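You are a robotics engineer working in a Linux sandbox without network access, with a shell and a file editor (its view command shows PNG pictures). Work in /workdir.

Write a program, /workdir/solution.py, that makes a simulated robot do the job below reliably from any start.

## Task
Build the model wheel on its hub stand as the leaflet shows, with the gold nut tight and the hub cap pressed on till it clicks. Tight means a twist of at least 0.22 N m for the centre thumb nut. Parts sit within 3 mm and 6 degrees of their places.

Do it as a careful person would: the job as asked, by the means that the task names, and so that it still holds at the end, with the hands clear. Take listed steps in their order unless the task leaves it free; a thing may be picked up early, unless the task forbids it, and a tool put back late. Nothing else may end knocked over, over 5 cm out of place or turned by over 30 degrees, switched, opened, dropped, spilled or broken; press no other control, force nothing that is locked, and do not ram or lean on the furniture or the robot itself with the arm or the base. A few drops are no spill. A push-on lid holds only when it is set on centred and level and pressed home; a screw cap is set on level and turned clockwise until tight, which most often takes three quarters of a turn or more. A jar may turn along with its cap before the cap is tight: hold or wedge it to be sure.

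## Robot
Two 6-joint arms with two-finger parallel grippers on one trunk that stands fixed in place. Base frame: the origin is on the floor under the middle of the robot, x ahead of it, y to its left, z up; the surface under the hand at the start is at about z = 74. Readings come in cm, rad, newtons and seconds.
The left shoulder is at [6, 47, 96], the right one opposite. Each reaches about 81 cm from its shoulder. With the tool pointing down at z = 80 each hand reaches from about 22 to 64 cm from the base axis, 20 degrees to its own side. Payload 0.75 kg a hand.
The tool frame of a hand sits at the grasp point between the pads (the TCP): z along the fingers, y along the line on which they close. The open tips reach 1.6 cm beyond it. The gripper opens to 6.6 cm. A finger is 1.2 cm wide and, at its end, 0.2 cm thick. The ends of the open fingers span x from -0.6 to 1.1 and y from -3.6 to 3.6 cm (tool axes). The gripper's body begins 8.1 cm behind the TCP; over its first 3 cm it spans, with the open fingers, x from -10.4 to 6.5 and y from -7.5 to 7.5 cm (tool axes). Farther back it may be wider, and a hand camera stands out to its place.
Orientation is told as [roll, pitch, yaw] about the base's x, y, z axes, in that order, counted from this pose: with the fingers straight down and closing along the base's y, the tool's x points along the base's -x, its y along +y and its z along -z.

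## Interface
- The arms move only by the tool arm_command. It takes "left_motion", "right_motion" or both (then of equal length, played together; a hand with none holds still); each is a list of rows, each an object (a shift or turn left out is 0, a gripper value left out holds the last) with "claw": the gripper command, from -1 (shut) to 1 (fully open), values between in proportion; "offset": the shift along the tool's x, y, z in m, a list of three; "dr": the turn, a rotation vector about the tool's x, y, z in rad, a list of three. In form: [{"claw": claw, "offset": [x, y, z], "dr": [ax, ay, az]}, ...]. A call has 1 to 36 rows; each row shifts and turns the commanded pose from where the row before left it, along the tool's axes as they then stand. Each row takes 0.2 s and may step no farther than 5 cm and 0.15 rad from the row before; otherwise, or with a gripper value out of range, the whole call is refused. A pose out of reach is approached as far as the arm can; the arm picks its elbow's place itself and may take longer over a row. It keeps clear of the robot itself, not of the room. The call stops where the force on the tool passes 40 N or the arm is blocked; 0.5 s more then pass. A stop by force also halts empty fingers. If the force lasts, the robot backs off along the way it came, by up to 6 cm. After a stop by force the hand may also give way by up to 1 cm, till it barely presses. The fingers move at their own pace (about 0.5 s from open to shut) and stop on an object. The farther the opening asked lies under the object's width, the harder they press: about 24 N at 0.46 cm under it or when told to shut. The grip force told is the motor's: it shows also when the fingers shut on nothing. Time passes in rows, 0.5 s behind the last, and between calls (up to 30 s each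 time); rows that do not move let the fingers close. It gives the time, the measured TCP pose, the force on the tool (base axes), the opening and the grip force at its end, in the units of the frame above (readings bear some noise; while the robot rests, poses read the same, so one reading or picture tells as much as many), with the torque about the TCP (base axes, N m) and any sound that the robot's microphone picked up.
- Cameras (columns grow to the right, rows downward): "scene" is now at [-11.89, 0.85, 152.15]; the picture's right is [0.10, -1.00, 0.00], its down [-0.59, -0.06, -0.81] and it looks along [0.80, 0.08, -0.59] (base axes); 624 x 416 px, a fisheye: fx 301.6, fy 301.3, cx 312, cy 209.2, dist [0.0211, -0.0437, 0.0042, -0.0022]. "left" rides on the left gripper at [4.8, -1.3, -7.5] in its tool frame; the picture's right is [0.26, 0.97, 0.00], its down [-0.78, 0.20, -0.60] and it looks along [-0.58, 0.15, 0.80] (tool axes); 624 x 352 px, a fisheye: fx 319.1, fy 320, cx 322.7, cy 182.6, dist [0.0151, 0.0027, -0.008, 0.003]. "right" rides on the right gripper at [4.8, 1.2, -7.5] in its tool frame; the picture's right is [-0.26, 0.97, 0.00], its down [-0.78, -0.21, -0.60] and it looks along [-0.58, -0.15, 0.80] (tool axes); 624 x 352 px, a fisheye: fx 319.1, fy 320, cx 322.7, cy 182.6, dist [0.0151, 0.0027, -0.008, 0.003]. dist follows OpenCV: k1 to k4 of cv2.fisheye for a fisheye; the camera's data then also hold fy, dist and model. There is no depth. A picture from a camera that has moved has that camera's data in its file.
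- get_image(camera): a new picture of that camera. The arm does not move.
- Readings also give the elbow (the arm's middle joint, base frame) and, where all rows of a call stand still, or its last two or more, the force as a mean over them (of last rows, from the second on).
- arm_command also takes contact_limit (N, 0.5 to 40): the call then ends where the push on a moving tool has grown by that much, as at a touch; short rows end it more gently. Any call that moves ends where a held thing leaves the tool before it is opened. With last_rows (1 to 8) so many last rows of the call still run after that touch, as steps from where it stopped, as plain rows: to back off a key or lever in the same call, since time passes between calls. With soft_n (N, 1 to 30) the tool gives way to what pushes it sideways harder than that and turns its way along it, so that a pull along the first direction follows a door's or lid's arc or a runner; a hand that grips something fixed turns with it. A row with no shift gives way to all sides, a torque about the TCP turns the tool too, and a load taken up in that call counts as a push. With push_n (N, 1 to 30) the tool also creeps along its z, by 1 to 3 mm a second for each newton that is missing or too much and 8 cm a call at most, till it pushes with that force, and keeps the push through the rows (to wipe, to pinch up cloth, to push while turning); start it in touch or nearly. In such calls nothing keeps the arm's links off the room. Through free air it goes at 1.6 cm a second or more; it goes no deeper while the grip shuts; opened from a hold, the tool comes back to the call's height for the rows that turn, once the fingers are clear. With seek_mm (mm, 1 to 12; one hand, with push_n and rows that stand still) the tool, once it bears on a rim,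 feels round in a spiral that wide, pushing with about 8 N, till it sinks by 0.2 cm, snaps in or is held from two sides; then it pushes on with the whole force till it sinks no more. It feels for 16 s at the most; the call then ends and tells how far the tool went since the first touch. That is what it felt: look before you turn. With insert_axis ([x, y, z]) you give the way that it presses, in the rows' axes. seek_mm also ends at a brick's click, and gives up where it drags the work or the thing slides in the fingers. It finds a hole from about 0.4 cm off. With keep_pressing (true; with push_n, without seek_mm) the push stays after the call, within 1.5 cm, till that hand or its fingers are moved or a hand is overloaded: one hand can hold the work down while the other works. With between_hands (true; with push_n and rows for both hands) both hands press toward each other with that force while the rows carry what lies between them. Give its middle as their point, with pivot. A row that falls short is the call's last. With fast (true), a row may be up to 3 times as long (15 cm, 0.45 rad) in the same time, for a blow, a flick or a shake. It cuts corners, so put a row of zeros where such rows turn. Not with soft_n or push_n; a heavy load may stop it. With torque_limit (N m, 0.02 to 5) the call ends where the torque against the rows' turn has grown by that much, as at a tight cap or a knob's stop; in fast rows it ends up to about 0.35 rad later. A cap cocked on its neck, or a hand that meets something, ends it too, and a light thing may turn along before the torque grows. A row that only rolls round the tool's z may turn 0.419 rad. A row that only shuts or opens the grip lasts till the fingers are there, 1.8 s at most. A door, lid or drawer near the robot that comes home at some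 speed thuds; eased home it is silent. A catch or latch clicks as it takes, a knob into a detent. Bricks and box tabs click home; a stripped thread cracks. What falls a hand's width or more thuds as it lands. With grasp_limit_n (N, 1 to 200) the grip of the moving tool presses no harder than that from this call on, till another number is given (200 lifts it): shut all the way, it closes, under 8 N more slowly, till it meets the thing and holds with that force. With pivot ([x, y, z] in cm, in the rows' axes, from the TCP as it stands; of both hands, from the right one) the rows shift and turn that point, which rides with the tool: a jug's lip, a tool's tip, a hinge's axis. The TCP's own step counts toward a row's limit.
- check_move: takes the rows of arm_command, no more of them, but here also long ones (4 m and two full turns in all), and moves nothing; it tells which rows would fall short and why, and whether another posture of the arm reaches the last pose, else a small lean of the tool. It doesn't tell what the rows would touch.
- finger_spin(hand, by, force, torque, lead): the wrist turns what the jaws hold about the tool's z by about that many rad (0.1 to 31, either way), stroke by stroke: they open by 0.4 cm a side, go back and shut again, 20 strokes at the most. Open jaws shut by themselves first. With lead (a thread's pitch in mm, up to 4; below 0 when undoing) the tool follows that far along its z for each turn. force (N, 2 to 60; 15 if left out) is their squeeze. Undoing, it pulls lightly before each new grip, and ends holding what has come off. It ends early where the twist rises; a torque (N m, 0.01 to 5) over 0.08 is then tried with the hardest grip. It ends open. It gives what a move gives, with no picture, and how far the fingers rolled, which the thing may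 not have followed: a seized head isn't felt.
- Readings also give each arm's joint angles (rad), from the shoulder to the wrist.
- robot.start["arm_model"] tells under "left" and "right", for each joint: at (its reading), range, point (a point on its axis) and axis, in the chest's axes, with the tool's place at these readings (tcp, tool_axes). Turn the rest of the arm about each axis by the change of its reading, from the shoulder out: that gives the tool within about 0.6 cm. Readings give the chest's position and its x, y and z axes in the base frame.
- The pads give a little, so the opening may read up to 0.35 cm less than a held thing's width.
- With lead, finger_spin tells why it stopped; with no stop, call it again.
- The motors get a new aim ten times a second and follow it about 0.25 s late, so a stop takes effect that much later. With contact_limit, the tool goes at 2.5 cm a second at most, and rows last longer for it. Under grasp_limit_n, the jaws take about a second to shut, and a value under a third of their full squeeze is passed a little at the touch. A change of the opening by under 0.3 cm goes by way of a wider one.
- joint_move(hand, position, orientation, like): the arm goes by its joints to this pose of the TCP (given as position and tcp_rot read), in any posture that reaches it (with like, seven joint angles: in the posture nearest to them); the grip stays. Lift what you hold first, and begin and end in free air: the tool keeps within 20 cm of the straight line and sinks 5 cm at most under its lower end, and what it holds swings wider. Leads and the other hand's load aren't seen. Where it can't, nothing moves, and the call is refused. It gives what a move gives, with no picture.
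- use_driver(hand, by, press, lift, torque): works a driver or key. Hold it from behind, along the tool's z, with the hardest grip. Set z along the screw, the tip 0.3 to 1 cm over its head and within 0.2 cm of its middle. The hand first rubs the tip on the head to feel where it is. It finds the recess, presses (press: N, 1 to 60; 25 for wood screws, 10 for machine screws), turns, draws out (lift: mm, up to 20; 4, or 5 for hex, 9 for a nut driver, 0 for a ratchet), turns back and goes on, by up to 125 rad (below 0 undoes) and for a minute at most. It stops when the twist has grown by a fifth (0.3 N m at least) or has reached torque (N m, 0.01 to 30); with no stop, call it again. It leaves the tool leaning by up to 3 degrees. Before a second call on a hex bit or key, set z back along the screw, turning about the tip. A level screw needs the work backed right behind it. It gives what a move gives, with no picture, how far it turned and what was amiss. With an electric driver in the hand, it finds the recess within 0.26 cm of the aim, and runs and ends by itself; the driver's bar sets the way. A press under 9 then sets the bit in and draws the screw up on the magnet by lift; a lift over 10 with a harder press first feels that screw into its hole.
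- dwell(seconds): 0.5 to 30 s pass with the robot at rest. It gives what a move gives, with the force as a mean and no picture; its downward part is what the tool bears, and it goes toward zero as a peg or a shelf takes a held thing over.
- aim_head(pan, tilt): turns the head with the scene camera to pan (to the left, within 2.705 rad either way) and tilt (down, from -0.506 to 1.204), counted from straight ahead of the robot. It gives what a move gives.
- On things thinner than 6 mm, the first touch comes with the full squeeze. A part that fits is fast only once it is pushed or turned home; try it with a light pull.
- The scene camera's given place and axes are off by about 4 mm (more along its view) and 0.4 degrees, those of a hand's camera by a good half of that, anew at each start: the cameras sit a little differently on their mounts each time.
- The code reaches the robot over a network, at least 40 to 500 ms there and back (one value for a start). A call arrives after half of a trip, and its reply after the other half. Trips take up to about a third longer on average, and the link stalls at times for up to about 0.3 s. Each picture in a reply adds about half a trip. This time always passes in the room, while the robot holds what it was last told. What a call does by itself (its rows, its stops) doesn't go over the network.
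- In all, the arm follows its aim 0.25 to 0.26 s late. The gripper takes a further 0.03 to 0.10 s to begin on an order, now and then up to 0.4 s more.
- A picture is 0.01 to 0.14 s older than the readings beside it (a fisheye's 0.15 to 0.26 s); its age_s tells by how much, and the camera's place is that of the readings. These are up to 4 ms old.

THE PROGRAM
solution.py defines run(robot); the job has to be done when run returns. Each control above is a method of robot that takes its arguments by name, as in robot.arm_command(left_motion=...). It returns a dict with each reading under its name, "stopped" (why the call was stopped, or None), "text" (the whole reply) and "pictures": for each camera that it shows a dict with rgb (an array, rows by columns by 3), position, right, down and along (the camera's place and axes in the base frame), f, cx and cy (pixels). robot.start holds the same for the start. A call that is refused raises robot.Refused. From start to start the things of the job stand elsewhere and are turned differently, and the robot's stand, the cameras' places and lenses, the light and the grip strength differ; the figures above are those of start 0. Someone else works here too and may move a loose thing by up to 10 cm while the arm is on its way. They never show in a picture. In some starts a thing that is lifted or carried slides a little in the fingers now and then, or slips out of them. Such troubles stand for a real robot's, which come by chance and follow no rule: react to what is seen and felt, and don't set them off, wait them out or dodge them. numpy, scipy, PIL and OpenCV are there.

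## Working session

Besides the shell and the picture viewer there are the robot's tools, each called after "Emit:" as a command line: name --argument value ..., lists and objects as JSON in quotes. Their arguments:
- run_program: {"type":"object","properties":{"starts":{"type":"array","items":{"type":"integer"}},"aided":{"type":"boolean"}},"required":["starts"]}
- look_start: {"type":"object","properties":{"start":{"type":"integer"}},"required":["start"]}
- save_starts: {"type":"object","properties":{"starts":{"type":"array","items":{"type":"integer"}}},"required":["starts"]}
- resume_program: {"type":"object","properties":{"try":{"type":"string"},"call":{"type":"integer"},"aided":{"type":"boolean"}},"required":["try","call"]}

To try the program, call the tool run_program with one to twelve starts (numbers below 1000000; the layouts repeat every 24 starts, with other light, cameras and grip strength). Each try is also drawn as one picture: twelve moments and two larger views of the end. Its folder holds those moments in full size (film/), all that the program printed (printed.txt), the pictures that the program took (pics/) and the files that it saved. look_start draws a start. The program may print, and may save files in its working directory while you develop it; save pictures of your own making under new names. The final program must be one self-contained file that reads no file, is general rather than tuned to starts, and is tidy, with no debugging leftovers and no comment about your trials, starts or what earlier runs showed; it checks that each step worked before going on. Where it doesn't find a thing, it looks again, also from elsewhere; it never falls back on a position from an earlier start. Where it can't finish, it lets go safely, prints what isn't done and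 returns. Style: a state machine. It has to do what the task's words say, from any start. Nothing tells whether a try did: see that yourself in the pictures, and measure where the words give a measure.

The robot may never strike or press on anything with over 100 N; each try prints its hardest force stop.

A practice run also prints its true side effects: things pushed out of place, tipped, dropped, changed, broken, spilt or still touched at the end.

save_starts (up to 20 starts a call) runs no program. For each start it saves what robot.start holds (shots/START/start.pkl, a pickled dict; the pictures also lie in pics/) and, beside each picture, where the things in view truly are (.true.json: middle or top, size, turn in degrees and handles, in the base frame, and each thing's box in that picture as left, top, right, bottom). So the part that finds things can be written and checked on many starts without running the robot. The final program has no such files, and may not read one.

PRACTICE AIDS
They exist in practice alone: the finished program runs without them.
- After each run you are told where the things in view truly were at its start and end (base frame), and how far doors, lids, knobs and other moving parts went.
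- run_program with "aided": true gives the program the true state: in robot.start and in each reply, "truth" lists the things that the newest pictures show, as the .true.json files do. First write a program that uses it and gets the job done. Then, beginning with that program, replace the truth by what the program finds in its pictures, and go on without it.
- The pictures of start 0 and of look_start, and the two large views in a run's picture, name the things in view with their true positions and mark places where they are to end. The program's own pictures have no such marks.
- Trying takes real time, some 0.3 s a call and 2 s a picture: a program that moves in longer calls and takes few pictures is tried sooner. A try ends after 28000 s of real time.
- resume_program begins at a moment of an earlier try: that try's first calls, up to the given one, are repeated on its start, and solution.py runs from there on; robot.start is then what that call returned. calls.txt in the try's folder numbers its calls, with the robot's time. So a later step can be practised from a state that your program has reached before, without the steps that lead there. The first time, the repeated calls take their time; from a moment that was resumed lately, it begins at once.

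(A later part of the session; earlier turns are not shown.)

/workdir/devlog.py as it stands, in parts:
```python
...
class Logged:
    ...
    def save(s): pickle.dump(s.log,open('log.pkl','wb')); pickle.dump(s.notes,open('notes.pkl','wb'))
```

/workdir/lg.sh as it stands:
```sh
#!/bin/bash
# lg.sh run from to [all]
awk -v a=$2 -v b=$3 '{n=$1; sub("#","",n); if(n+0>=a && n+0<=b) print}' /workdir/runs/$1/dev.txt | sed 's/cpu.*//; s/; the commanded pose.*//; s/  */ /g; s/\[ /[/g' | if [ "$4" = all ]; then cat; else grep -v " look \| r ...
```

View /workdir/v/a.png

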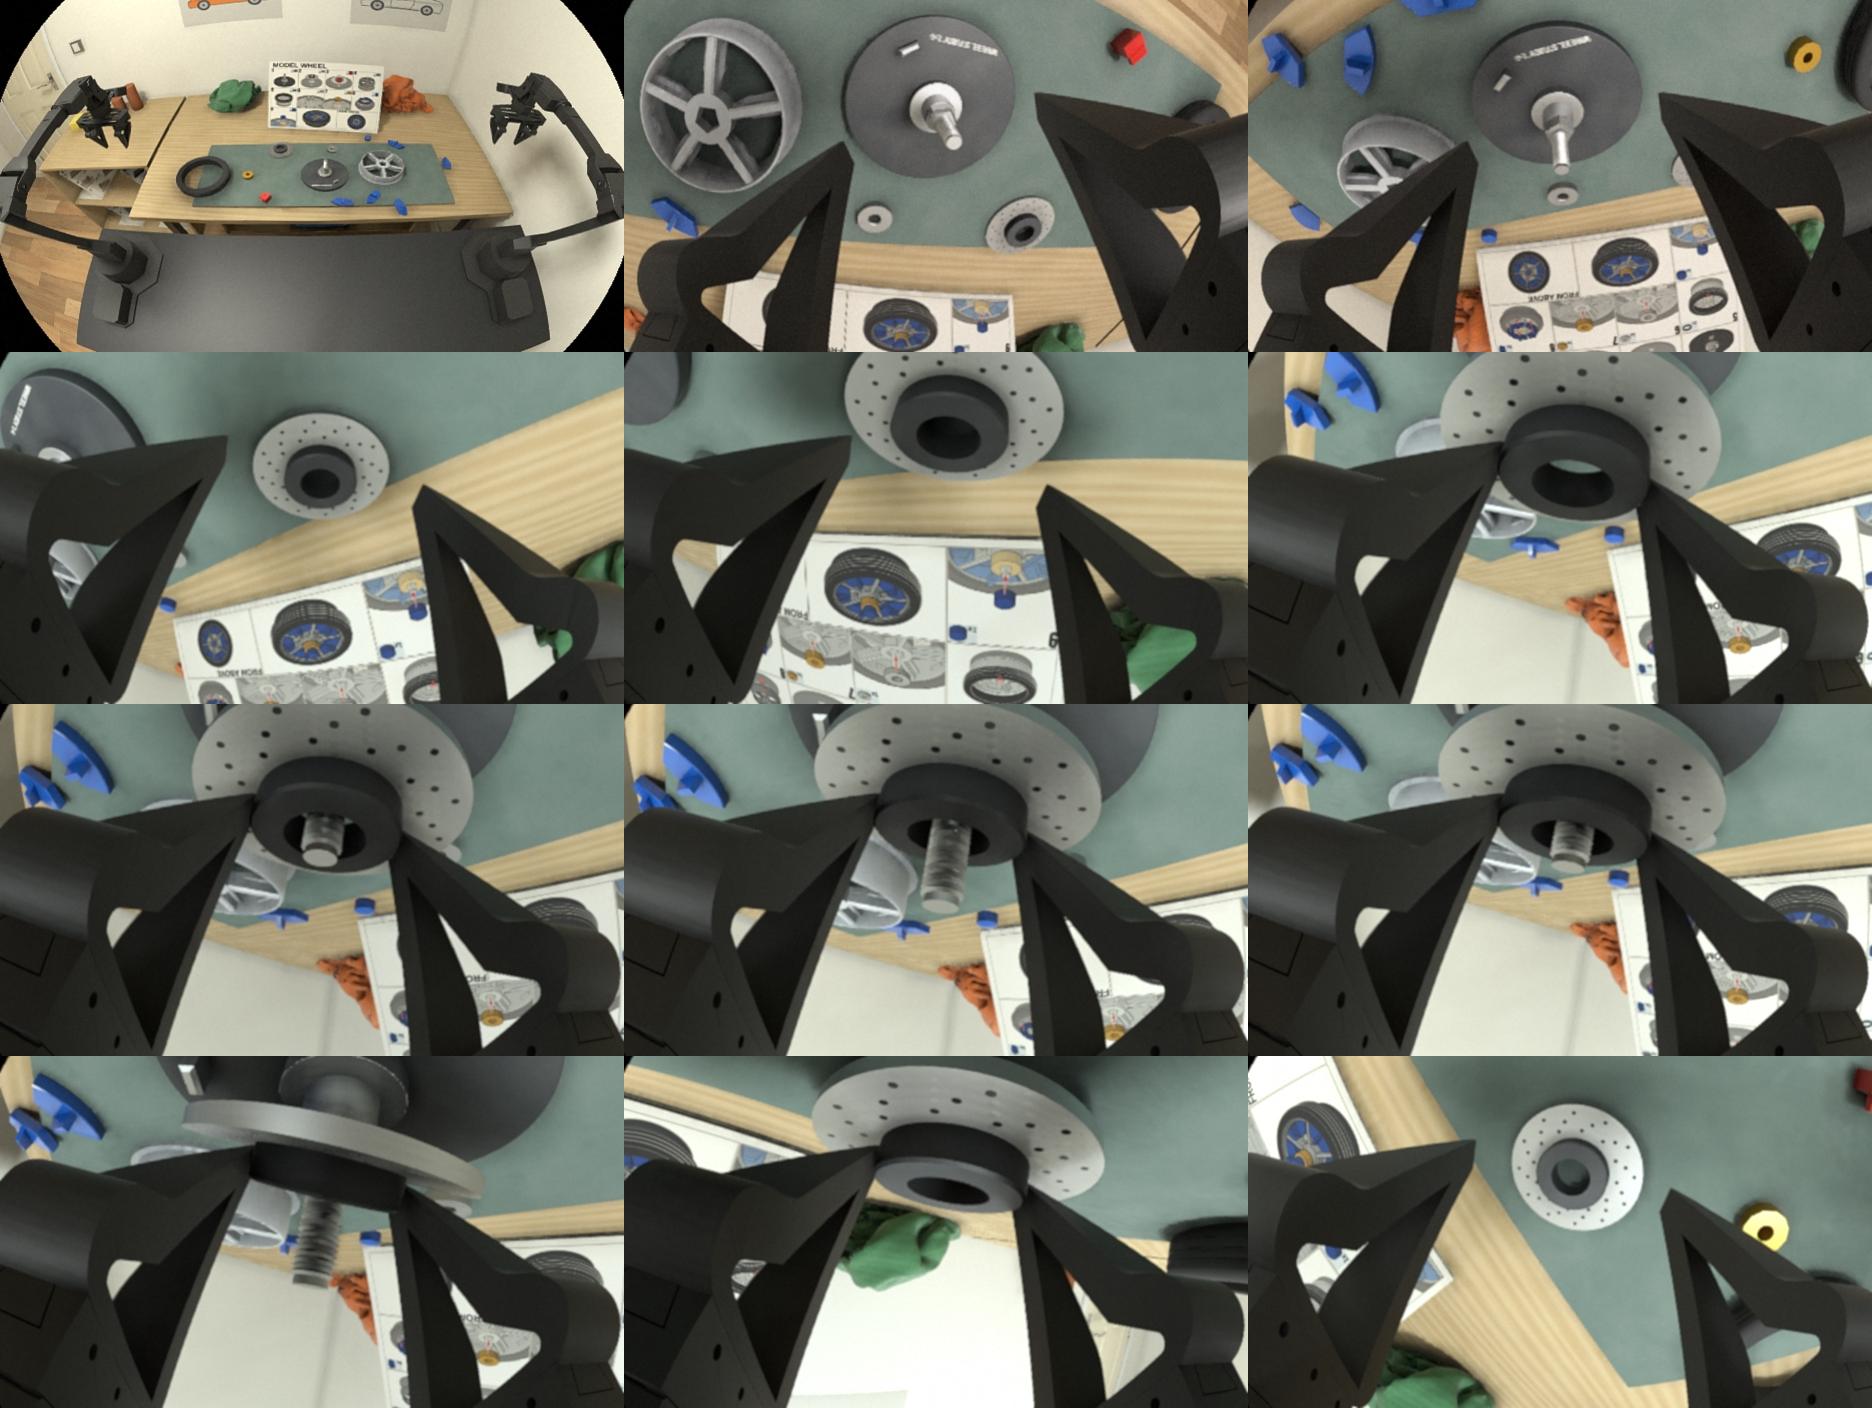

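```bash
cd /workdir && cp wheel.py wheel024.py && echo "CAP=760" > devcfg.py && printf "import sys; sys.path.insert(0,'/workdir')\nfrom dev import run\n" > solution.py && cat runs/023_start99/printed.txt | tail -15; tail -5 runs/023_start99/calls.txt; tail -3 runs/023_start107/calls.txt
```

```text
pick: the tyre doesn't lie as it did
fit: the insert doesn't go home
recover: no place to put the insert down
recover: no place to put the insert down
recover: no place to put the insert down
recover: no place to put the insert down
recover: no place to put the insert down
recover: no place to put the insert down
recover: no place to put the insert down
recover: no place to put the insert down
recover: no place to put the insert down
recover: no place to put the insert down
recover: no place to put the insert down
Not done: insert, insert, insert, insert, insert, cap
408 832.0 s arm_command
409 833.1 s arm_command
410 834.2 s arm_command
411 836.1 s arm_command
412 839.5 s arm_command
217 475.4 s arm_command
218 475.8 s get_image
219 481.1 s arm_command
```

Emit:
run_program --starts '[107,99]' --aided true

```text
start 107: the program ran to its end; ended at 769 s after 345 calls; force stops 0; side effects: none; picture: runs/024_start107/film.png
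truly, at the start (base frame, cm): brake disc middle [60.0, 10.3, 76.0], turned 21.0 degrees; brake caliper middle [35.8, 13.5, 76.4], turned -122.0 degrees; wheel rim middle [49.2, -23.2, 77.0], turned 176.0 degrees; model tyre middle [45.4, 34.9, 76.9], turned 161.0 degrees; spacer collar middle [59.7, -7.6, 75.6], turned 42.0 degrees; spoke insert middle [36.0, -18.8, 76.2], turned 50.0 degrees; spoke insert middle [31.6, -26.6, 75.9], turned -71.0 degrees; spoke insert middle [34.1, -9.3, 76.2], turned 167.0 degrees; spoke insert middle [52.3, -48.4, 75.0], turned -90.0 degrees; spoke insert middle [62.5, -30.8, 76.2], turned -37.0 degrees; centre thumb nut middle [46.3, 20.0, 75.8], turned 81.0 degrees; hub cap middle [67.5, -21.3, 74.8], turned -92.0 degrees; hub stand middle [46.5, -4.5, 79.4], turned -90.0 degrees; wheel board middle [48.5, -4.5, 74.6], turned -90.0 degrees
truly, at the end (base frame, cm): brake disc middle [46.9, -4.3, 78.2], turned -9.0 degrees; brake caliper middle [42.9, -7.1, 77.6], turned -144.0 degrees; wheel rim middle [46.8, -4.2, 78.8], turned -161.0 degrees; model tyre middle [46.8, -4.3, 79.1], turned 71.0 degrees; spacer collar middle [46.8, -4.2, 80.8], turned 83.0 degrees; spoke insert middle [36.1, -18.7, 76.2], turned 50.0 degrees; spoke insert middle [31.4, -26.6, 75.8], turned -70.0 degrees; spoke insert middle [34.1, -9.3, 76.2], turned 167.0 degrees; spoke insert middle [62.6, -30.7, 76.2], turned -37.0 degrees; centre thumb nut middle [46.9, -4.2, 82.0], turned 114.0 degrees; hub cap middle [67.5, -21.3, 74.8], turned -92.0 degrees; hub stand middle [46.9, -4.2, 79.4], turned -90.0 degrees; wheel board middle [48.5, -4.5, 74.6], turned -90.0 degrees; wheel leaflet middle [82.8, -5.7, 87.3], turned -96.0 degrees
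capped

start 99: the program ran to its end; ended at 762 s after 383 calls; force stops 0; side effects: none; picture: runs/024_start99/film.png
truly, at the start (base frame, cm): brake disc middle [50.4, 4.1, 76.0], turned 94.0 degrees; brake caliper middle [33.2, -10.4, 76.4], turned 41.0 degrees; wheel rim middle [62.0, -27.6, 77.0], turned -90.0 degrees; model tyre middle [45.5, 30.6, 76.9], turned 177.0 degrees; spacer collar middle [58.2, 14.0, 75.6], turned 98.0 degrees; spoke insert middle [60.7, -7.8, 76.2], turned 130.0 degrees; spoke insert middle [30.5, -24.3, 75.0], turned 179.0 degrees; spoke insert middle [30.8, -35.4, 75.0], turned -7.0 degrees; spoke insert middle [42.4, -26.6, 76.2], turned -83.0 degrees; spoke insert middle [46.4, -39.1, 76.2], turned 75.0 degrees; centre thumb nut middle [62.0, 5.3, 75.8], turned -25.0 degrees; hub cap middle [52.8, -49.6, 76.0], turned 91.0 degrees; hub stand middle [46.5, -9.5, 79.4], turned -90.0 degrees; wheel board middle [48.5, -9.5, 74.6], turned -90.0 degrees
truly, at the end (base frame, cm): brake disc middle [46.9, -9.0, 78.2], turned 153.0 degrees; brake caliper middle [42.8, -11.8, 77.6], turned -146.0 degrees; wheel rim middle [46.9, -9.0, 78.8], turned -21.0 degrees; model tyre middle [46.9, -9.0, 79.1], turned -96.0 degrees; spacer collar middle [46.9, -9.0, 80.8], turned 14.0 degrees; spoke insert middle [42.1, -7.2, 80.4], turned 160.0 degrees; spoke insert middle [30.5, -24.3, 75.0], turned 179.0 degrees; spoke insert middle [30.8, -35.4, 75.0], turned -7.0 degrees; spoke insert middle [43.7, -13.0, 80.4], turned -129.0 degrees; spoke insert middle [46.4, -39.1, 76.2], turned 75.0 degrees; centre thumb nut middle [46.9, -9.1, 81.9], turned -48.0 degrees; hub cap middle [52.8, -49.6, 76.0], turned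 91.0 degrees; hub stand middle [46.9, -9.1, 79.4], turned -92.0 degrees; wheel board middle [48.5, -9.5, 74.6], turned -90.0 degrees; wheel leaflet middle [83.7, -8.5, 87.3], turned -82.0 degrees
capped
```

```bash
cd /workdir && grep '!!' runs/024_start107/dev.txt | cut -c1-150; ./lg.sh 024_start107 0 75 all | head -90; echo; grep '!!' runs/024_start99/dev.txt | cut -c1-150
```

```text
345 769 !! capped
4 8 search None 
6 16 look stand [46.98 -4.58 79.38] seen 0.75 shown 349 tilt 0/0 err [0.48 -0.08 -0.02] dyaw 143
6 16 rec stand 0.81 flat
8 20 look stand [46.98 -4.52 79.38] seen 0.76 shown 354 tilt 0/0 err [0.48 -0.02 -0.02] dyaw 143
8 20 rec stand 0.80 flat
8 20 inspect stand stand [46.98 -4.52 79.39] seen 0.78 shown 373 tilt 0/0 err [0.48 -0.02 -0.01] dyaw 1 
11 29 look disc [60.05 10.57 76.03] seen 0.77 shown 261 tilt 0/0 err [0.05 0.27 0.03]
11 29 rec disc 0.77 flat
11 29 inspect disc disc [60.05 10.61 75.99] seen 0.77 shown 261 tilt 0/0 err [0.05 0.31 -0.01] 
11 29 prepare disc left cost 0.6 final 1 open 6.6 skew [0. 0.] tilt 30 pitch 30 
13 33 look disc [60.12 10.64 75.99] seen 0.82 shown 211 tilt 0/0 err [0.12 0.34 -0.01]
18 43 pick disc w 4.70 
20 47 look disc [46.91 -4.23 85.02] seen 0.67 shown 182 tilt 0/1 err [0.21 0.27 0.02] off [-0.08 0.11 6.86] 0 w 4.70 wheel 0.79/11
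20 47 carry disc 
22 51 look disc [46.8 -4.36 81.89] seen 0.73 shown 170 tilt 0/0 err [0.2 0.34 -0.01] off [0.07 0.05 3.73] 0 w 4.70 wheel 0.69/71
31 67 look disc [46.78 -4.28 78.23] seen 0.81 shown 140 tilt 1/0 err [0.18 0.32 0.03] off [-0.03 0. 0.08] 0 w 4.70 wheel 0.57/209
31 67 fit disc 
34 73 release disc 
36 76 look disc [46.79 -4.3 78.23] seen 0.89 shown 208 tilt 0/0 err [0.19 0.2 0.03] off [-0.03 -0.01 0.07] 0 w 6.59 wheel 0.74/474
36 76 verify disc 
36 76 accept disc disc [46.79 -4.3 78.23] seen 0.89 shown 208 tilt 0/0 err [0.19 0.2 0.03] | stand [46.8 -4.34 79.4 ] seen 0.61 shown 266 tilt 0/0 err [0.3 0.16 -0. ] dya
38 80 look caliper [35.91 13.54 76.48] seen 0.77 shown 108 tilt 2/0 err [0.11 0.04 0.08] dyaw 1
38 80 rec caliper 0.84 flat
38 80 inspect caliper 5 caliper [35.96 13.51 76.4 ] seen 0.75 shown 105 tilt 0/0 err [0.16 0.01 0. ] dyaw 0 
38 80 prepare caliper 5 right cost 1.0 final 1 open 4.6 skew [0. 0.] tilt 22 pitch 23 
41 90 look caliper [35.96 13.68 76.37] seen 0.97 shown 146 tilt 2/0 err [0.16 0.18 -0.03] dyaw 0
45 98 pick caliper 5 w 2.73 
47 102 look caliper [42.85 -7.4 80.04] seen 0.84 shown 120 tilt 2/2 err [0.15 0.2 0.14] dyaw 2 off [0.16 -0.03 2.48] 2 w 2.73 wheel 0.63/355
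47 102 carry caliper 5 
49 104 look caliper [42.72 -7.24 79.33] seen 0.71 shown 116 tilt 0/1 err [0.22 0.16 0.13] dyaw 1 off [-0. -0.13 1.76] 1 w 2.73 wheel 0.61/342
52 109 look caliper [42.86 -7.12 78.74] seen 0.78 shown 116 tilt 1/1 err [0.26 0.18 0.14] dyaw 1 off [-0.1 0.01 1.16] 1 w 2.73 wheel 0.61/335
52 109 fit caliper 5 
55 113 look caliper [42.88 -7.28 79.35] seen 0.74 shown 120 tilt 0/1 err [0.18 0.22 0.15] dyaw 0 off [0.05 0.02 1.77] 0 w 2.73 wheel 0.63/338
60 121 look caliper [42.9 -7.1 78.7] seen 0.77 shown 114 tilt 1/2 err [0.2 0.2 0.1] dyaw 1 off [-0.1 0.04 1.12] 1 w 2.73 wheel 0.63/332
60 121 fit caliper 5 
63 125 look caliper [43.09 -7.26 79.5 ] seen 0.76 shown 115 tilt 0/1 err [0.19 0.14 0.1 ] dyaw 0 off [0.05 0.23 1.92] 0 w 2.73 wheel 0.66/358
69 135 look caliper [42.87 -7.19 77.69] seen 0.78 shown 118 tilt 1/1 err [0.27 0.21 0.09] dyaw 1 off [-0.05 0.01 0.11] 1 w 2.73 wheel 0.64/302
69 135 fit caliper 5 
72 140 release caliper 5 
74 142 look caliper [42.91 -7.24 77.6 ] seen 0.82 shown 118 tilt 1/0 err [0.31 0.16 -0. ] dyaw 1 off [-0. 0.06 0.01] 1 w 6.59 wheel 0.79/586
74 142 verify caliper 5 
74 142 accept caliper 5 caliper [42.91 -7.24 77.6 ] seen 0.82 shown 118 tilt 1/0 err [0.31 0.16 -0. ] dyaw 1 | stand [46.85 -4.29 79.42] seen 0.71 shown 284 tilt 0/0 err 

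12 24 !! pick: the disc doesn't lie as it did
16 31 !! inspect: no disc at the place where it was believed to be
170 306 !! carry: the spacer sits badly in the fingers
383 762 !! capped
```

```bash
cd /workdir && ./lg.sh 024_start107 75 345 | awk '{print $1,$2,$3,$4,$5,$6,$7,$8,$9,$10}' | cut -c1-70 | grep -v "take_nut\|turn_nut" | head -90
```

```text
78 150 inspect insert 7 insert [34.36 -9.14 76.22] seen
78 150 make_way insert 7     
80 155 inspect insert 8 insert [36.42 -18.68 76.22] seen
80 155 make_way insert 8     
82 160 inspect spacer 13 spacer [60.07 -7.36 75.64] seen
82 160 make_way spacer 13 right cost 2.9 final 0
89 175 pick spacer 13 w 3.46   
91 179 carry spacer 13     
96 189 set_down spacer 13     
98 193 inspect rim rim [49.56 -23.02 77.02] seen 0.74
98 193 prepare rim right cost 0.0 final 1 open
104 205 pick rim w 0.71    
106 209 carry rim      
115 227 fit rim      
118 233 release rim      
120 236 verify rim      
120 236 accept rim rim [46.74 -4.3 78.83] seen 0.77
120 236 make_way insert 7     
120 236 make_way insert 8     
122 241 inspect spacer 13 spacer [35.8 4.32 75.65] seen
122 241 make_way spacer 13     
127 254 inspect tyre tyre [45.41 35.15 76.9 ] seen
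127 254 prepare tyre left cost 0.2 final 1 open
133 268 pick tyre w 2.08    
135 272 carry tyre      
143 287 fit tyre      
146 293 release tyre      
148 296 verify tyre      
148 296 accept tyre tyre [46.73 -4.33 79.15] seen 0.68
148 296 prepare spacer 13 right cost 0.4 final 1
155 316 pick spacer 13 w 3.42   
157 320 carry spacer 13     
164 332 fit spacer 13     
176 354 fit spacer 13     
179 361 release spacer 13     
181 363 verify spacer 13     
181 363 accept spacer 13 spacer [46.75 -4.29 80.85] seen
184 372 inspect nut 6 nut [46.42 20.18 75.84] seen
184 372 prepare nut 6 left cost 0.4 final 1
190 386 pick nut 6 w 3.38   
192 390 carry nut 6     
#199 the left tool went since the first touch: [-0.4,
#199 stopped in row 3 (left hand): it sank and
200 407 fit nut 6     
203 414 release nut 6     
205 423 screw nut 6 right pitch 8 3.53..1.18 
345 769 !! capped      
```

```bash
cd /workdir && tail -75 runs/023_start99/calls.txt | awk '{printf "%s:%s:%s ", $1,$2,substr($4,1,3)}'; python - <<'E'
from PIL import Image, ImageDraw
import glob
fs=sorted(glob.glob('runs/023_start99/pics/*.png'))
sel=fs[-16:]
print([f.split('/')[-1] for f in sel])
W,H=468,264
im=Image.new('RGB',(W*4,H*4))
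for k,f in enumerate(sel):
    i=Image.open(f).rotate(180).resize((W,H),Image.LANCZOS); ImageDraw.Draw(i).text((5,5),f.split('/')[-1],fill=(255,255,0)); im.paste(i,((k%4)*W,(k//4)*H))
im.save('v/a.png')
E
```

```text
338:668.4:arm 339:671.5:arm 340:671.6:get 341:673.6:arm 342:673.7:get 343:675.8:arm 344:677.3:arm 345:678.7:arm 346:680.4:arm 347:682.2:arm 348:682.4:get 349:685.6:arm 350:687.0:arm 351:687.2:get 352:689.2:arm 353:690.9:arm 354:692.7:arm 355:692.9:get 356:696.0:arm 357:697.4:arm 358:697.6:get 359:700.5:arm 360:701.9:arm 361:703.4:arm 362:705.0:arm 363:706.9:arm 364:723.7:arm 365:724.9:arm 366:725.0:get 367:727.3:arm 368:728.8:arm 369:728.9:get 370:731.1:arm 371:732.5:arm 372:734.2:arm 373:736.0:arm 374:752.9:arm 375:753.9:arm 376:754.0:get 377:756.3:arm 378:757.8:arm 379:757.9:get 380:759.8:arm 381:761.3:arm 382:762.9:arm 383:764.8:arm 384:781.6:arm 385:782.6:arm 386:782.7:get 387:785.9:arm 388:787.3:arm 389:787.5:get 390:789.5:arm 391:791.0:arm 392:792.4:arm 393:794.1:arm 394:811.1:arm 395:812.1:arm 396:812.2:get 397:814.8:arm 398:815.7:arm 399:816.6:arm 400:817.6:arm 401:818.5:arm 402:819.4:arm 403:820.3:arm 404:821.3:arm 405:822.2:arm 406:823.1:arm 407:824.1:arm 408:832.0:arm 409:833.1:arm 410:834.2:arm 411:836.1:arm 412:839.5:arm ['377_right.png', '379_right.png', '381_right.png', '387_right.png', '389_right.png', '396_right.png', '399_right.png', '403_right.png', '406_right.png', '415_right.png', '418_right.png', '425_right.png', '428_right.png', '436_right.png', '439_right.png', '447_right.png']
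```

View /workdir/v/a.png

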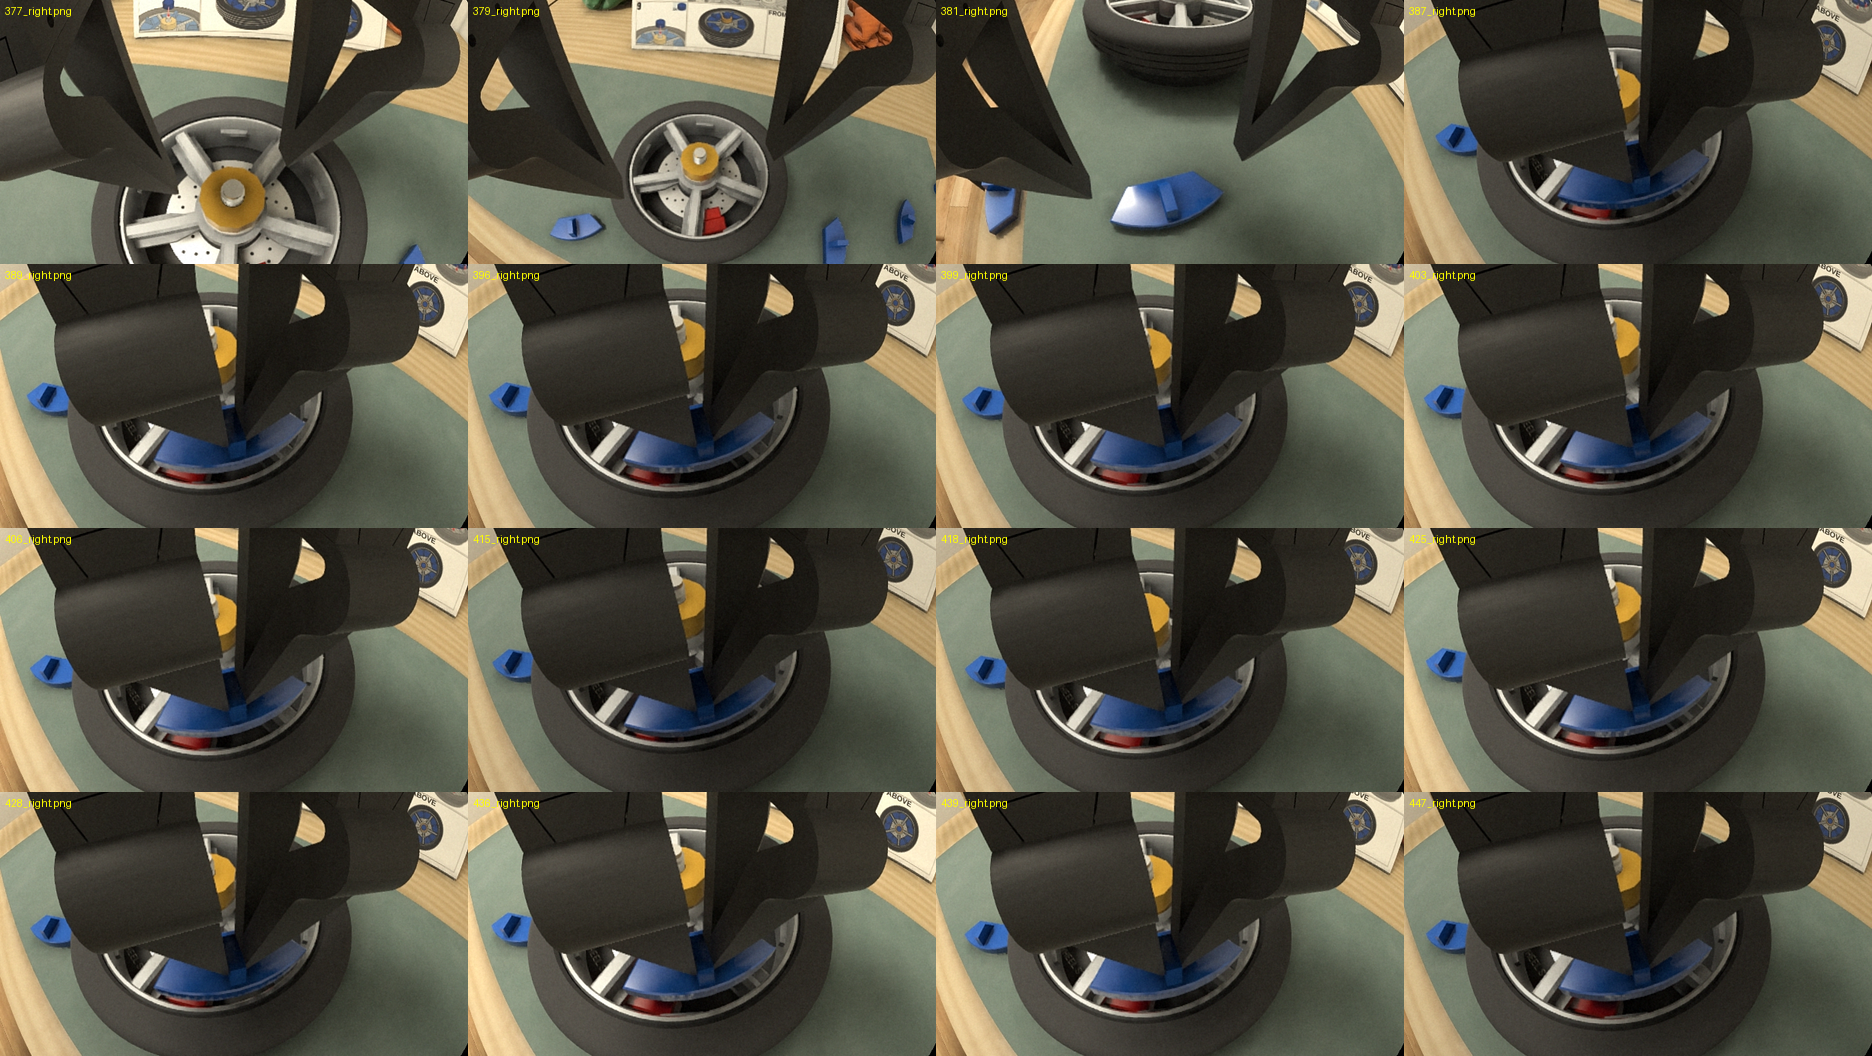

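```bash
cd /workdir && cat src/b_vision.py
```

```text
# --------------------------------------------------------------------------------------------- vision

FEWEST_MARKS = 10


def soft(x):
    return np.clip(0.5 + x, 0, 1)


def sample(image, pixels):
    column, row = pixels.reshape(len(pixels), -1, 2).astype(np.float32).transpose(2, 0, 1)
    values = cv2.remap(image, column, row, cv2.INTER_LINEAR, borderMode=cv2.BORDER_REPLICATE)
    return values.reshape(pixels.shape[:-1] + image.shape[2:])


class View:
    """One fisheye picture and the pose that its camera is believed to have had."""

    def __init__(self, camera, picture, white):
        self.camera, self.white, self.joints = camera, white, None
        self.image = cv2.GaussianBlur(np.asarray(picture["rgb"], np.float32), (0, 0), 0.7)
        self.size = np.array(self.image.shape[1::-1])
        left, _, right = np.linalg.svd(np.array([picture["right"], picture["down"], picture["along"]]).T)
        self.told = self.pose = pose(left @ right, picture["position"])
        self.focal = np.array([picture["f"], picture["fy"]])
        self.centre = np.array([picture["cx"], picture["cy"]])
        self.lens = np.r_[np.array(picture["dist"])[::-1], 1.0]
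        self.covered = np.zeros(self.image.shape[:2], np.uint8)

    @property
    def eye(self):
        return self.pose[:3, 3]

    def pixels(self, points):
        local = (np.asarray(points) - self.eye) @ self.pose[:3, :3]
        off_axis = np.maximum(norm(local[..., :2]), 1e-9)
        angle = np.arctan2(off_axis, local[..., 2])
        bent = angle * np.polyval(self.lens, np.minimum(angle, 1.35) ** 2)
        return local[..., :2] * (bent / off_axis)[..., None] * self.focal + self.centre

    def rays(self, pixels):
        flat = (np.asarray(pixels, float) - self.centre) / self.focal
        angle = bent = np.maximum(norm(flat), 1e-9)
        for _ in range(6):
            angle = bent / np.polyval(self.lens, np.minimum(angle, 1.35) ** 2)
        local = np.concatenate([flat * (np.sin(angle) / bent)[..., None], np.cos(angle)[..., None]], -1)
        return local @ self.pose[:3, :3].T

    def meets(self, pixels, z):
        """Where the rays of pixels meet a level plane."""
        rays = self.rays(pixels)
        return self.eye + rays * ((z - self.eye[2]) / np.minimum(rays[..., 2], -1e-3))[..., None]

    def silhouette(self, shape, T):
        mask = np.zeros_like(self.covered)
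        for corners in (16 * self.pixels(apply(T, shape.triangles.reshape(-1, 3)))).astype(np.int32).reshape(-1, 3, 2):
            cv2.fillConvexPoly(mask, corners, 1, shift=4)
        return mask

    def cover_fingers(self, tool, opening):
        shares = np.linspace(0, 1, 5)[:, None, None]
        for cuts in finger_cuts(opening):
            slices = np.concatenate([a + shares * (b - a) for a, b in zip(cuts, cuts[1:])])
            for pair in zip(slices, slices[1:]):
                corners = self.pixels(apply(tool, np.concatenate(pair))).round().astype(np.int32)
                cv2.fillConvexPoly(self.covered, cv2.convexHull(corners), 1)
        self.covered = cv2.dilate(self.covered, np.ones((7, 7), np.uint8))

    def shows(self, pixels):
        inside = np.all((pixels > 3) & (pixels < self.size - 4), -1)
        column, row = np.moveaxis(np.clip(pixels, 0, self.size - 1).round().astype(int), -1, 0)
        return inside & (self.covered[row, column] == 0)

    def colours(self, pixels):
        return sample(self.image, pixels)

    def likeness(self, colours, tone):
        """From 0 to 1, how well colours fit a tone; hues count from that of the mat."""
        logs = np.log((colours + 6) / (self.white + 6))
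        red, blue = logs[..., 0] - logs[..., 1], logs[..., 2] - logs[..., 1]
        if tone == RED:
            return soft((red + 0.8 * blue - 0.5) / 0.3)
        if tone == BLUE:
            return soft((blue - red - 0.35) / 0.3)
        if tone == GOLD:
            return soft((-blue - 0.55) / 0.2) * soft((0.3 - red - 0.8 * blue) / 0.2)
        if tone == GREEN:
            return soft((0.075 - np.hypot(red, 0.6 * blue)) / 0.05)
        if tone == GREY:
            return soft((red - 0.05) / 0.05) * soft((0.26 - red + blue) / 0.14) * soft((0.12 + red - blue) / 0.1)
        return np.ones(red.shape)


class Marks:
    """The points at which a posed shape should show edges in a view, and the edges found near them."""

    def __init__(self, view, shape, T, occluders=(), spacing=3, masked=True):
        self.view, self.shape = view, shape
        eye = apply(inverse(T), view.eye)
        facing = np.sum(unit(eye - shape.points) * [shape.side_a, shape.side_b], 2)
        outline = (facing[0] > 0) != (facing[1] > 0)
        i = np.nonzero(outline | (shape.crease & (facing[0] > 0)))[0]
        pixels = view.pixels(apply(T, shape.points[i]))
        keep = np.unique((pixels // spacing) @ [1, 4096], return_index=True)[1]
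        i, pixels = i[keep], pixels[keep]
        keep = view.shows(pixels) if masked else np.all((pixels > 3) & (pixels < view.size - 4), -1)
        for other, where in ((shape, T), *occluders):
            back = inverse(where)
            keep[keep] = ~other.hides(apply(back, view.eye), apply(back @ T, shape.points[i[keep]]))
        self.index = i = i[keep]
        # A face seen at a grazing angle mirrors its surroundings, so the thing's colour ends at its near edge.
        coloured = np.clip((facing[:, i] - 0.1) / 0.35, 0, 1)
        self.outline = np.where(shape.crease[i], abs(coloured[0] - coloured[1]), 1.0)
        self.inner = shape.crease[i] * coloured.min(0)
        self.trust = 0.2 + 0.8 * (self.outline + self.inner)
        self.place(T)

    def __len__(self):
        return len(self.index)

    def place(self, T):
        points = self.shape.points[self.index]
        self.pixels = self.view.pixels(apply(T, points))
        slopes = np.stack([self.view.pixels(apply(T, points + step)) - self.pixels for step in 1e-3 * np.eye(3)], 2) / 1e-3
        along = unit(np.einsum("nij,nj->ni", slopes, self.shape.along[self.index]))
        normal = np.c_[-along[:, 1], along[:, 0]]
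        gain = np.einsum("ni,nij->nj", normal, slopes)
        sign = np.where(np.sum(gain * (self.shape.side_a + self.shape.side_b)[self.index], 1) < 0, -1, 1)[:, None]
        self.normal, gain = normal * sign, gain * sign
        self.gain = np.c_[np.cross(points, gain), gain]
        return self

    def circular(self):
        """Which marks lie on edges that run round the shape's z."""
        return abs(self.gain[:, 2]) < 0.15 * norm(self.gain[:, 3:])

    def scan(self, reach):
        """Measures the edge strength across each mark, favouring outlines that have the thing's tone inside."""
        steps = np.arange(-reach - 3, reach + 3.01, 0.5)
        across = self.pixels[:, None] + self.normal[:, None] * steps[:, None]
        along = (self.normal[:, ::-1] * [1.5, -1.5])[:, None]
        colours = sum(self.view.colours(across + k * along) for k in (-1, 0, 1)) / 3
        change = (colours[:, 2:] - colours[:, :-2])[:, 3:-3]
        level = gaussian_filter1d(colours, 5, axis=1, mode="nearest")[:, 4:-4] + 6
        brightness = np.sum(change * unit(level), 2) ** 2
        strength = np.sqrt(brightness + 25 * np.maximum(np.sum(change ** 2, 2) - brightness, 0)) / (norm(level) + 60)
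        likeness = self.view.likeness(colours, self.shape.tone)
        self.steps, self.strength = steps[4:-4], strength
        self.inside, self.outside = likeness[:, :-8], likeness[:, 8:]
        peaks = (strength >= maximum_filter1d(strength, 3, axis=1)) & (strength > 0.022)
        peaks[:, [0, -1]] = False
        glare = soft((colours[:, :-8].max(2) - 228) / 20)
        self.peaks = peaks * np.minimum(strength / 0.09, 1) * (0.25 + 0.75 * np.maximum(self.inside, 0.8 * glare))
        return self

    def match(self, expected, width):
        """Offsets of the likeliest edges near the expected offsets, and how much to trust each."""
        scores = self.peaks * np.exp(-0.5 * ((self.steps - expected[:, None]) / width) ** 2)
        rows, best = np.arange(len(self)), np.clip(scores.argmax(1), 1, len(self.steps) - 2)
        a, b, c = [self.strength[rows, best + k] for k in (-1, 0, 1)]
        offsets = self.steps[best] + 0.5 * np.clip(0.5 * (a - c) / np.minimum(a - 2 * b + c, -1e-9), -1, 1)
        return offsets, self.peaks[rows, best] / (1 + ((offsets - expected) / (0.6 * width)) ** 4)

    def evidence(self, twist, width):
        """Normal equations for a twist from the marks' pose; outlines may all be a little wide or narrow."""
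        offsets, weights = self.match(self.gain @ twist, width)
        weights = weights * self.trust
        rows = np.c_[self.gain, self.outline]
        H, b = rows.T @ (rows * weights[:, None]) / 0.6, rows.T @ (weights * offsets) / 0.6
        share = H[:6, 6] / (H[6, 6] + 0.4 ** -2)
        return H[:6, :6] - np.outer(share, H[6, :6]), b[:6] - share * b[6]

    def support(self, twist=np.zeros(6)):
        """For each mark, from 0 to 1, how well the picture bears it out."""
        return self.match(self.gain @ twist, 1.6)[1]

    def likelihood(self, T):
        """How well a small part is borne out: by its edges, by its tone within its outline, and by its inner relief."""
        column, row = np.clip(self.pixels + 4 * self.normal, 0, self.view.size - 1).round().astype(int).T
        within = self.view.silhouette(self.shape, T)[row, column]
        outline = self.outline * (1 - within)
        contrast = outline @ (self.inside - self.outside)[:, len(self.steps) // 2]
        relief = within @ (self.support() - 0.4)
        return 0.7 * self.agreement() + (0.3 * contrast + 0.6 * relief) / max(outline.sum(), FEWEST_MARKS)

    def agreement(self, twist=np.zeros(6)):
        weights = self.outline + 0.4 * self.inner
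        return weights @ self.support(twist) / max(weights.sum(), 1e-9)


def hunt(marks, gains, rounds=(3.0, 2.2, 1.6, 1.2)):
    """Searches widely for the unit-variance unknowns that put most marks on edges; gains are in pixels."""
    random = np.random.RandomState(0)
    pick = np.linspace(0, len(gains) - 1, min(len(gains), 260)).astype(int)
    peaks, gains, steps = np.concatenate([m.peaks for m in marks])[pick], gains[pick].astype(np.float32), marks[0].steps
    trust = np.concatenate([m.trust for m in marks])[pick, None]
    count = gains.shape[1]
    trials = np.r_[np.zeros((1, count)), 1.1 * random.randn(1500, count)]
    for blur in rounds:
        field = np.minimum(gaussian_filter1d(peaks, 2 * blur, axis=1) * 5 * blur, 1)
        field = np.pad(trust * (field - 0.7 * field.mean(1, keepdims=True)), ((0, 0), (1, 1))).astype(np.float32)
        columns = np.clip(((gains @ trials.T.astype(np.float32) - steps[0]) * 2 + 1.5).astype(np.int32), 0, len(steps) + 1)
        scores = np.take_along_axis(field, columns, 1).sum(0) - 0.7 * np.sum(trials ** 2, 1)
        best = trials[np.argsort(-scores)[:30]]
        spread = np.linalg.cholesky(np.linalg.inv(gains.T @ gains / len(gains) * count / blur ** 2 + 2 * np.eye(count)))
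        trials = np.r_[best, best[random.randint(30, size=700)] + random.randn(700, count) @ spread.T]
    return best[0]


class Fit:
    """Twists for several sightings of shapes, drawn from their joint prior toward the edges in the pictures."""

    def __init__(self, poses, prior):
        self.poses, self.prior, self.posterior = poses, prior, prior
        self.H, self.b, self.twists = np.zeros_like(prior), np.zeros(len(prior)), np.zeros((len(poses), 6))

    def posed(self, k):
        return self.poses[k] @ twisted(self.twists[k])

    def capture(self, marks):
        """Searches as widely as the doubt asks for. Marks are given by the number of their sighting."""
        rows = np.concatenate([np.arange(6 * k, 6 * k + 6) for k in marks])
        values, vectors = np.linalg.eigh(self.posterior[np.ix_(rows, rows)])
        root = vectors * np.sqrt(np.maximum(values, 0))
        gains = np.concatenate([m.gain @ root[6 * i:6 * i + 6] for i, m in enumerate(marks.values())])
        blur = np.percentile(norm(gains), 80)
        if blur > 1.0:
            modes = np.linalg.svd(gains, full_matrices=False)[2][:6].T
            scans = [m.scan(int(min(3 * blur + 3, 45))) for m in marks.values()]
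            self.twists[list(marks)] += (root @ modes @ hunt(scans, gains @ modes)).reshape(-1, 6)
        self.settle({k: m.place(self.posed(k)).scan(5) for k, m in marks.items()}, (2.5, 2.0, 1.5, 1.4))

    def settle(self, marks, widths):
        """Draws the marks onto edges ever more tightly, drops sightings that don't agree, and tells how all agree."""
        origin = self.twists.copy()
        for width in widths:
            for k, m in marks.items():
                s, moved = slice(6 * k, 6 * k + 6), self.twists[k] - origin[k]
                self.H[s, s], self.b[s] = 0, 0
                if len(m) >= FEWEST_MARKS and (width != widths[-1] or m.agreement(moved) > 0.4):
                    self.H[s, s], self.b[s] = m.evidence(moved, width)
                    self.b[s] += self.H[s, s] @ origin[k]
            self.posterior = self.prior @ np.linalg.inv(np.eye(len(self.b)) + self.H @ self.prior)
            self.twists = (self.posterior @ self.b).reshape(-1, 6)
        return {k: m.agreement(self.twists[k] - origin[k]) for k, m in marks.items() if len(m) >= FEWEST_MARKS}

    def finish(self, marks):
        return self.settle({k: m.scan(3) if len(m) else m for k, m in marks.items()}, (1.5, 1.2, 1.1))
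```

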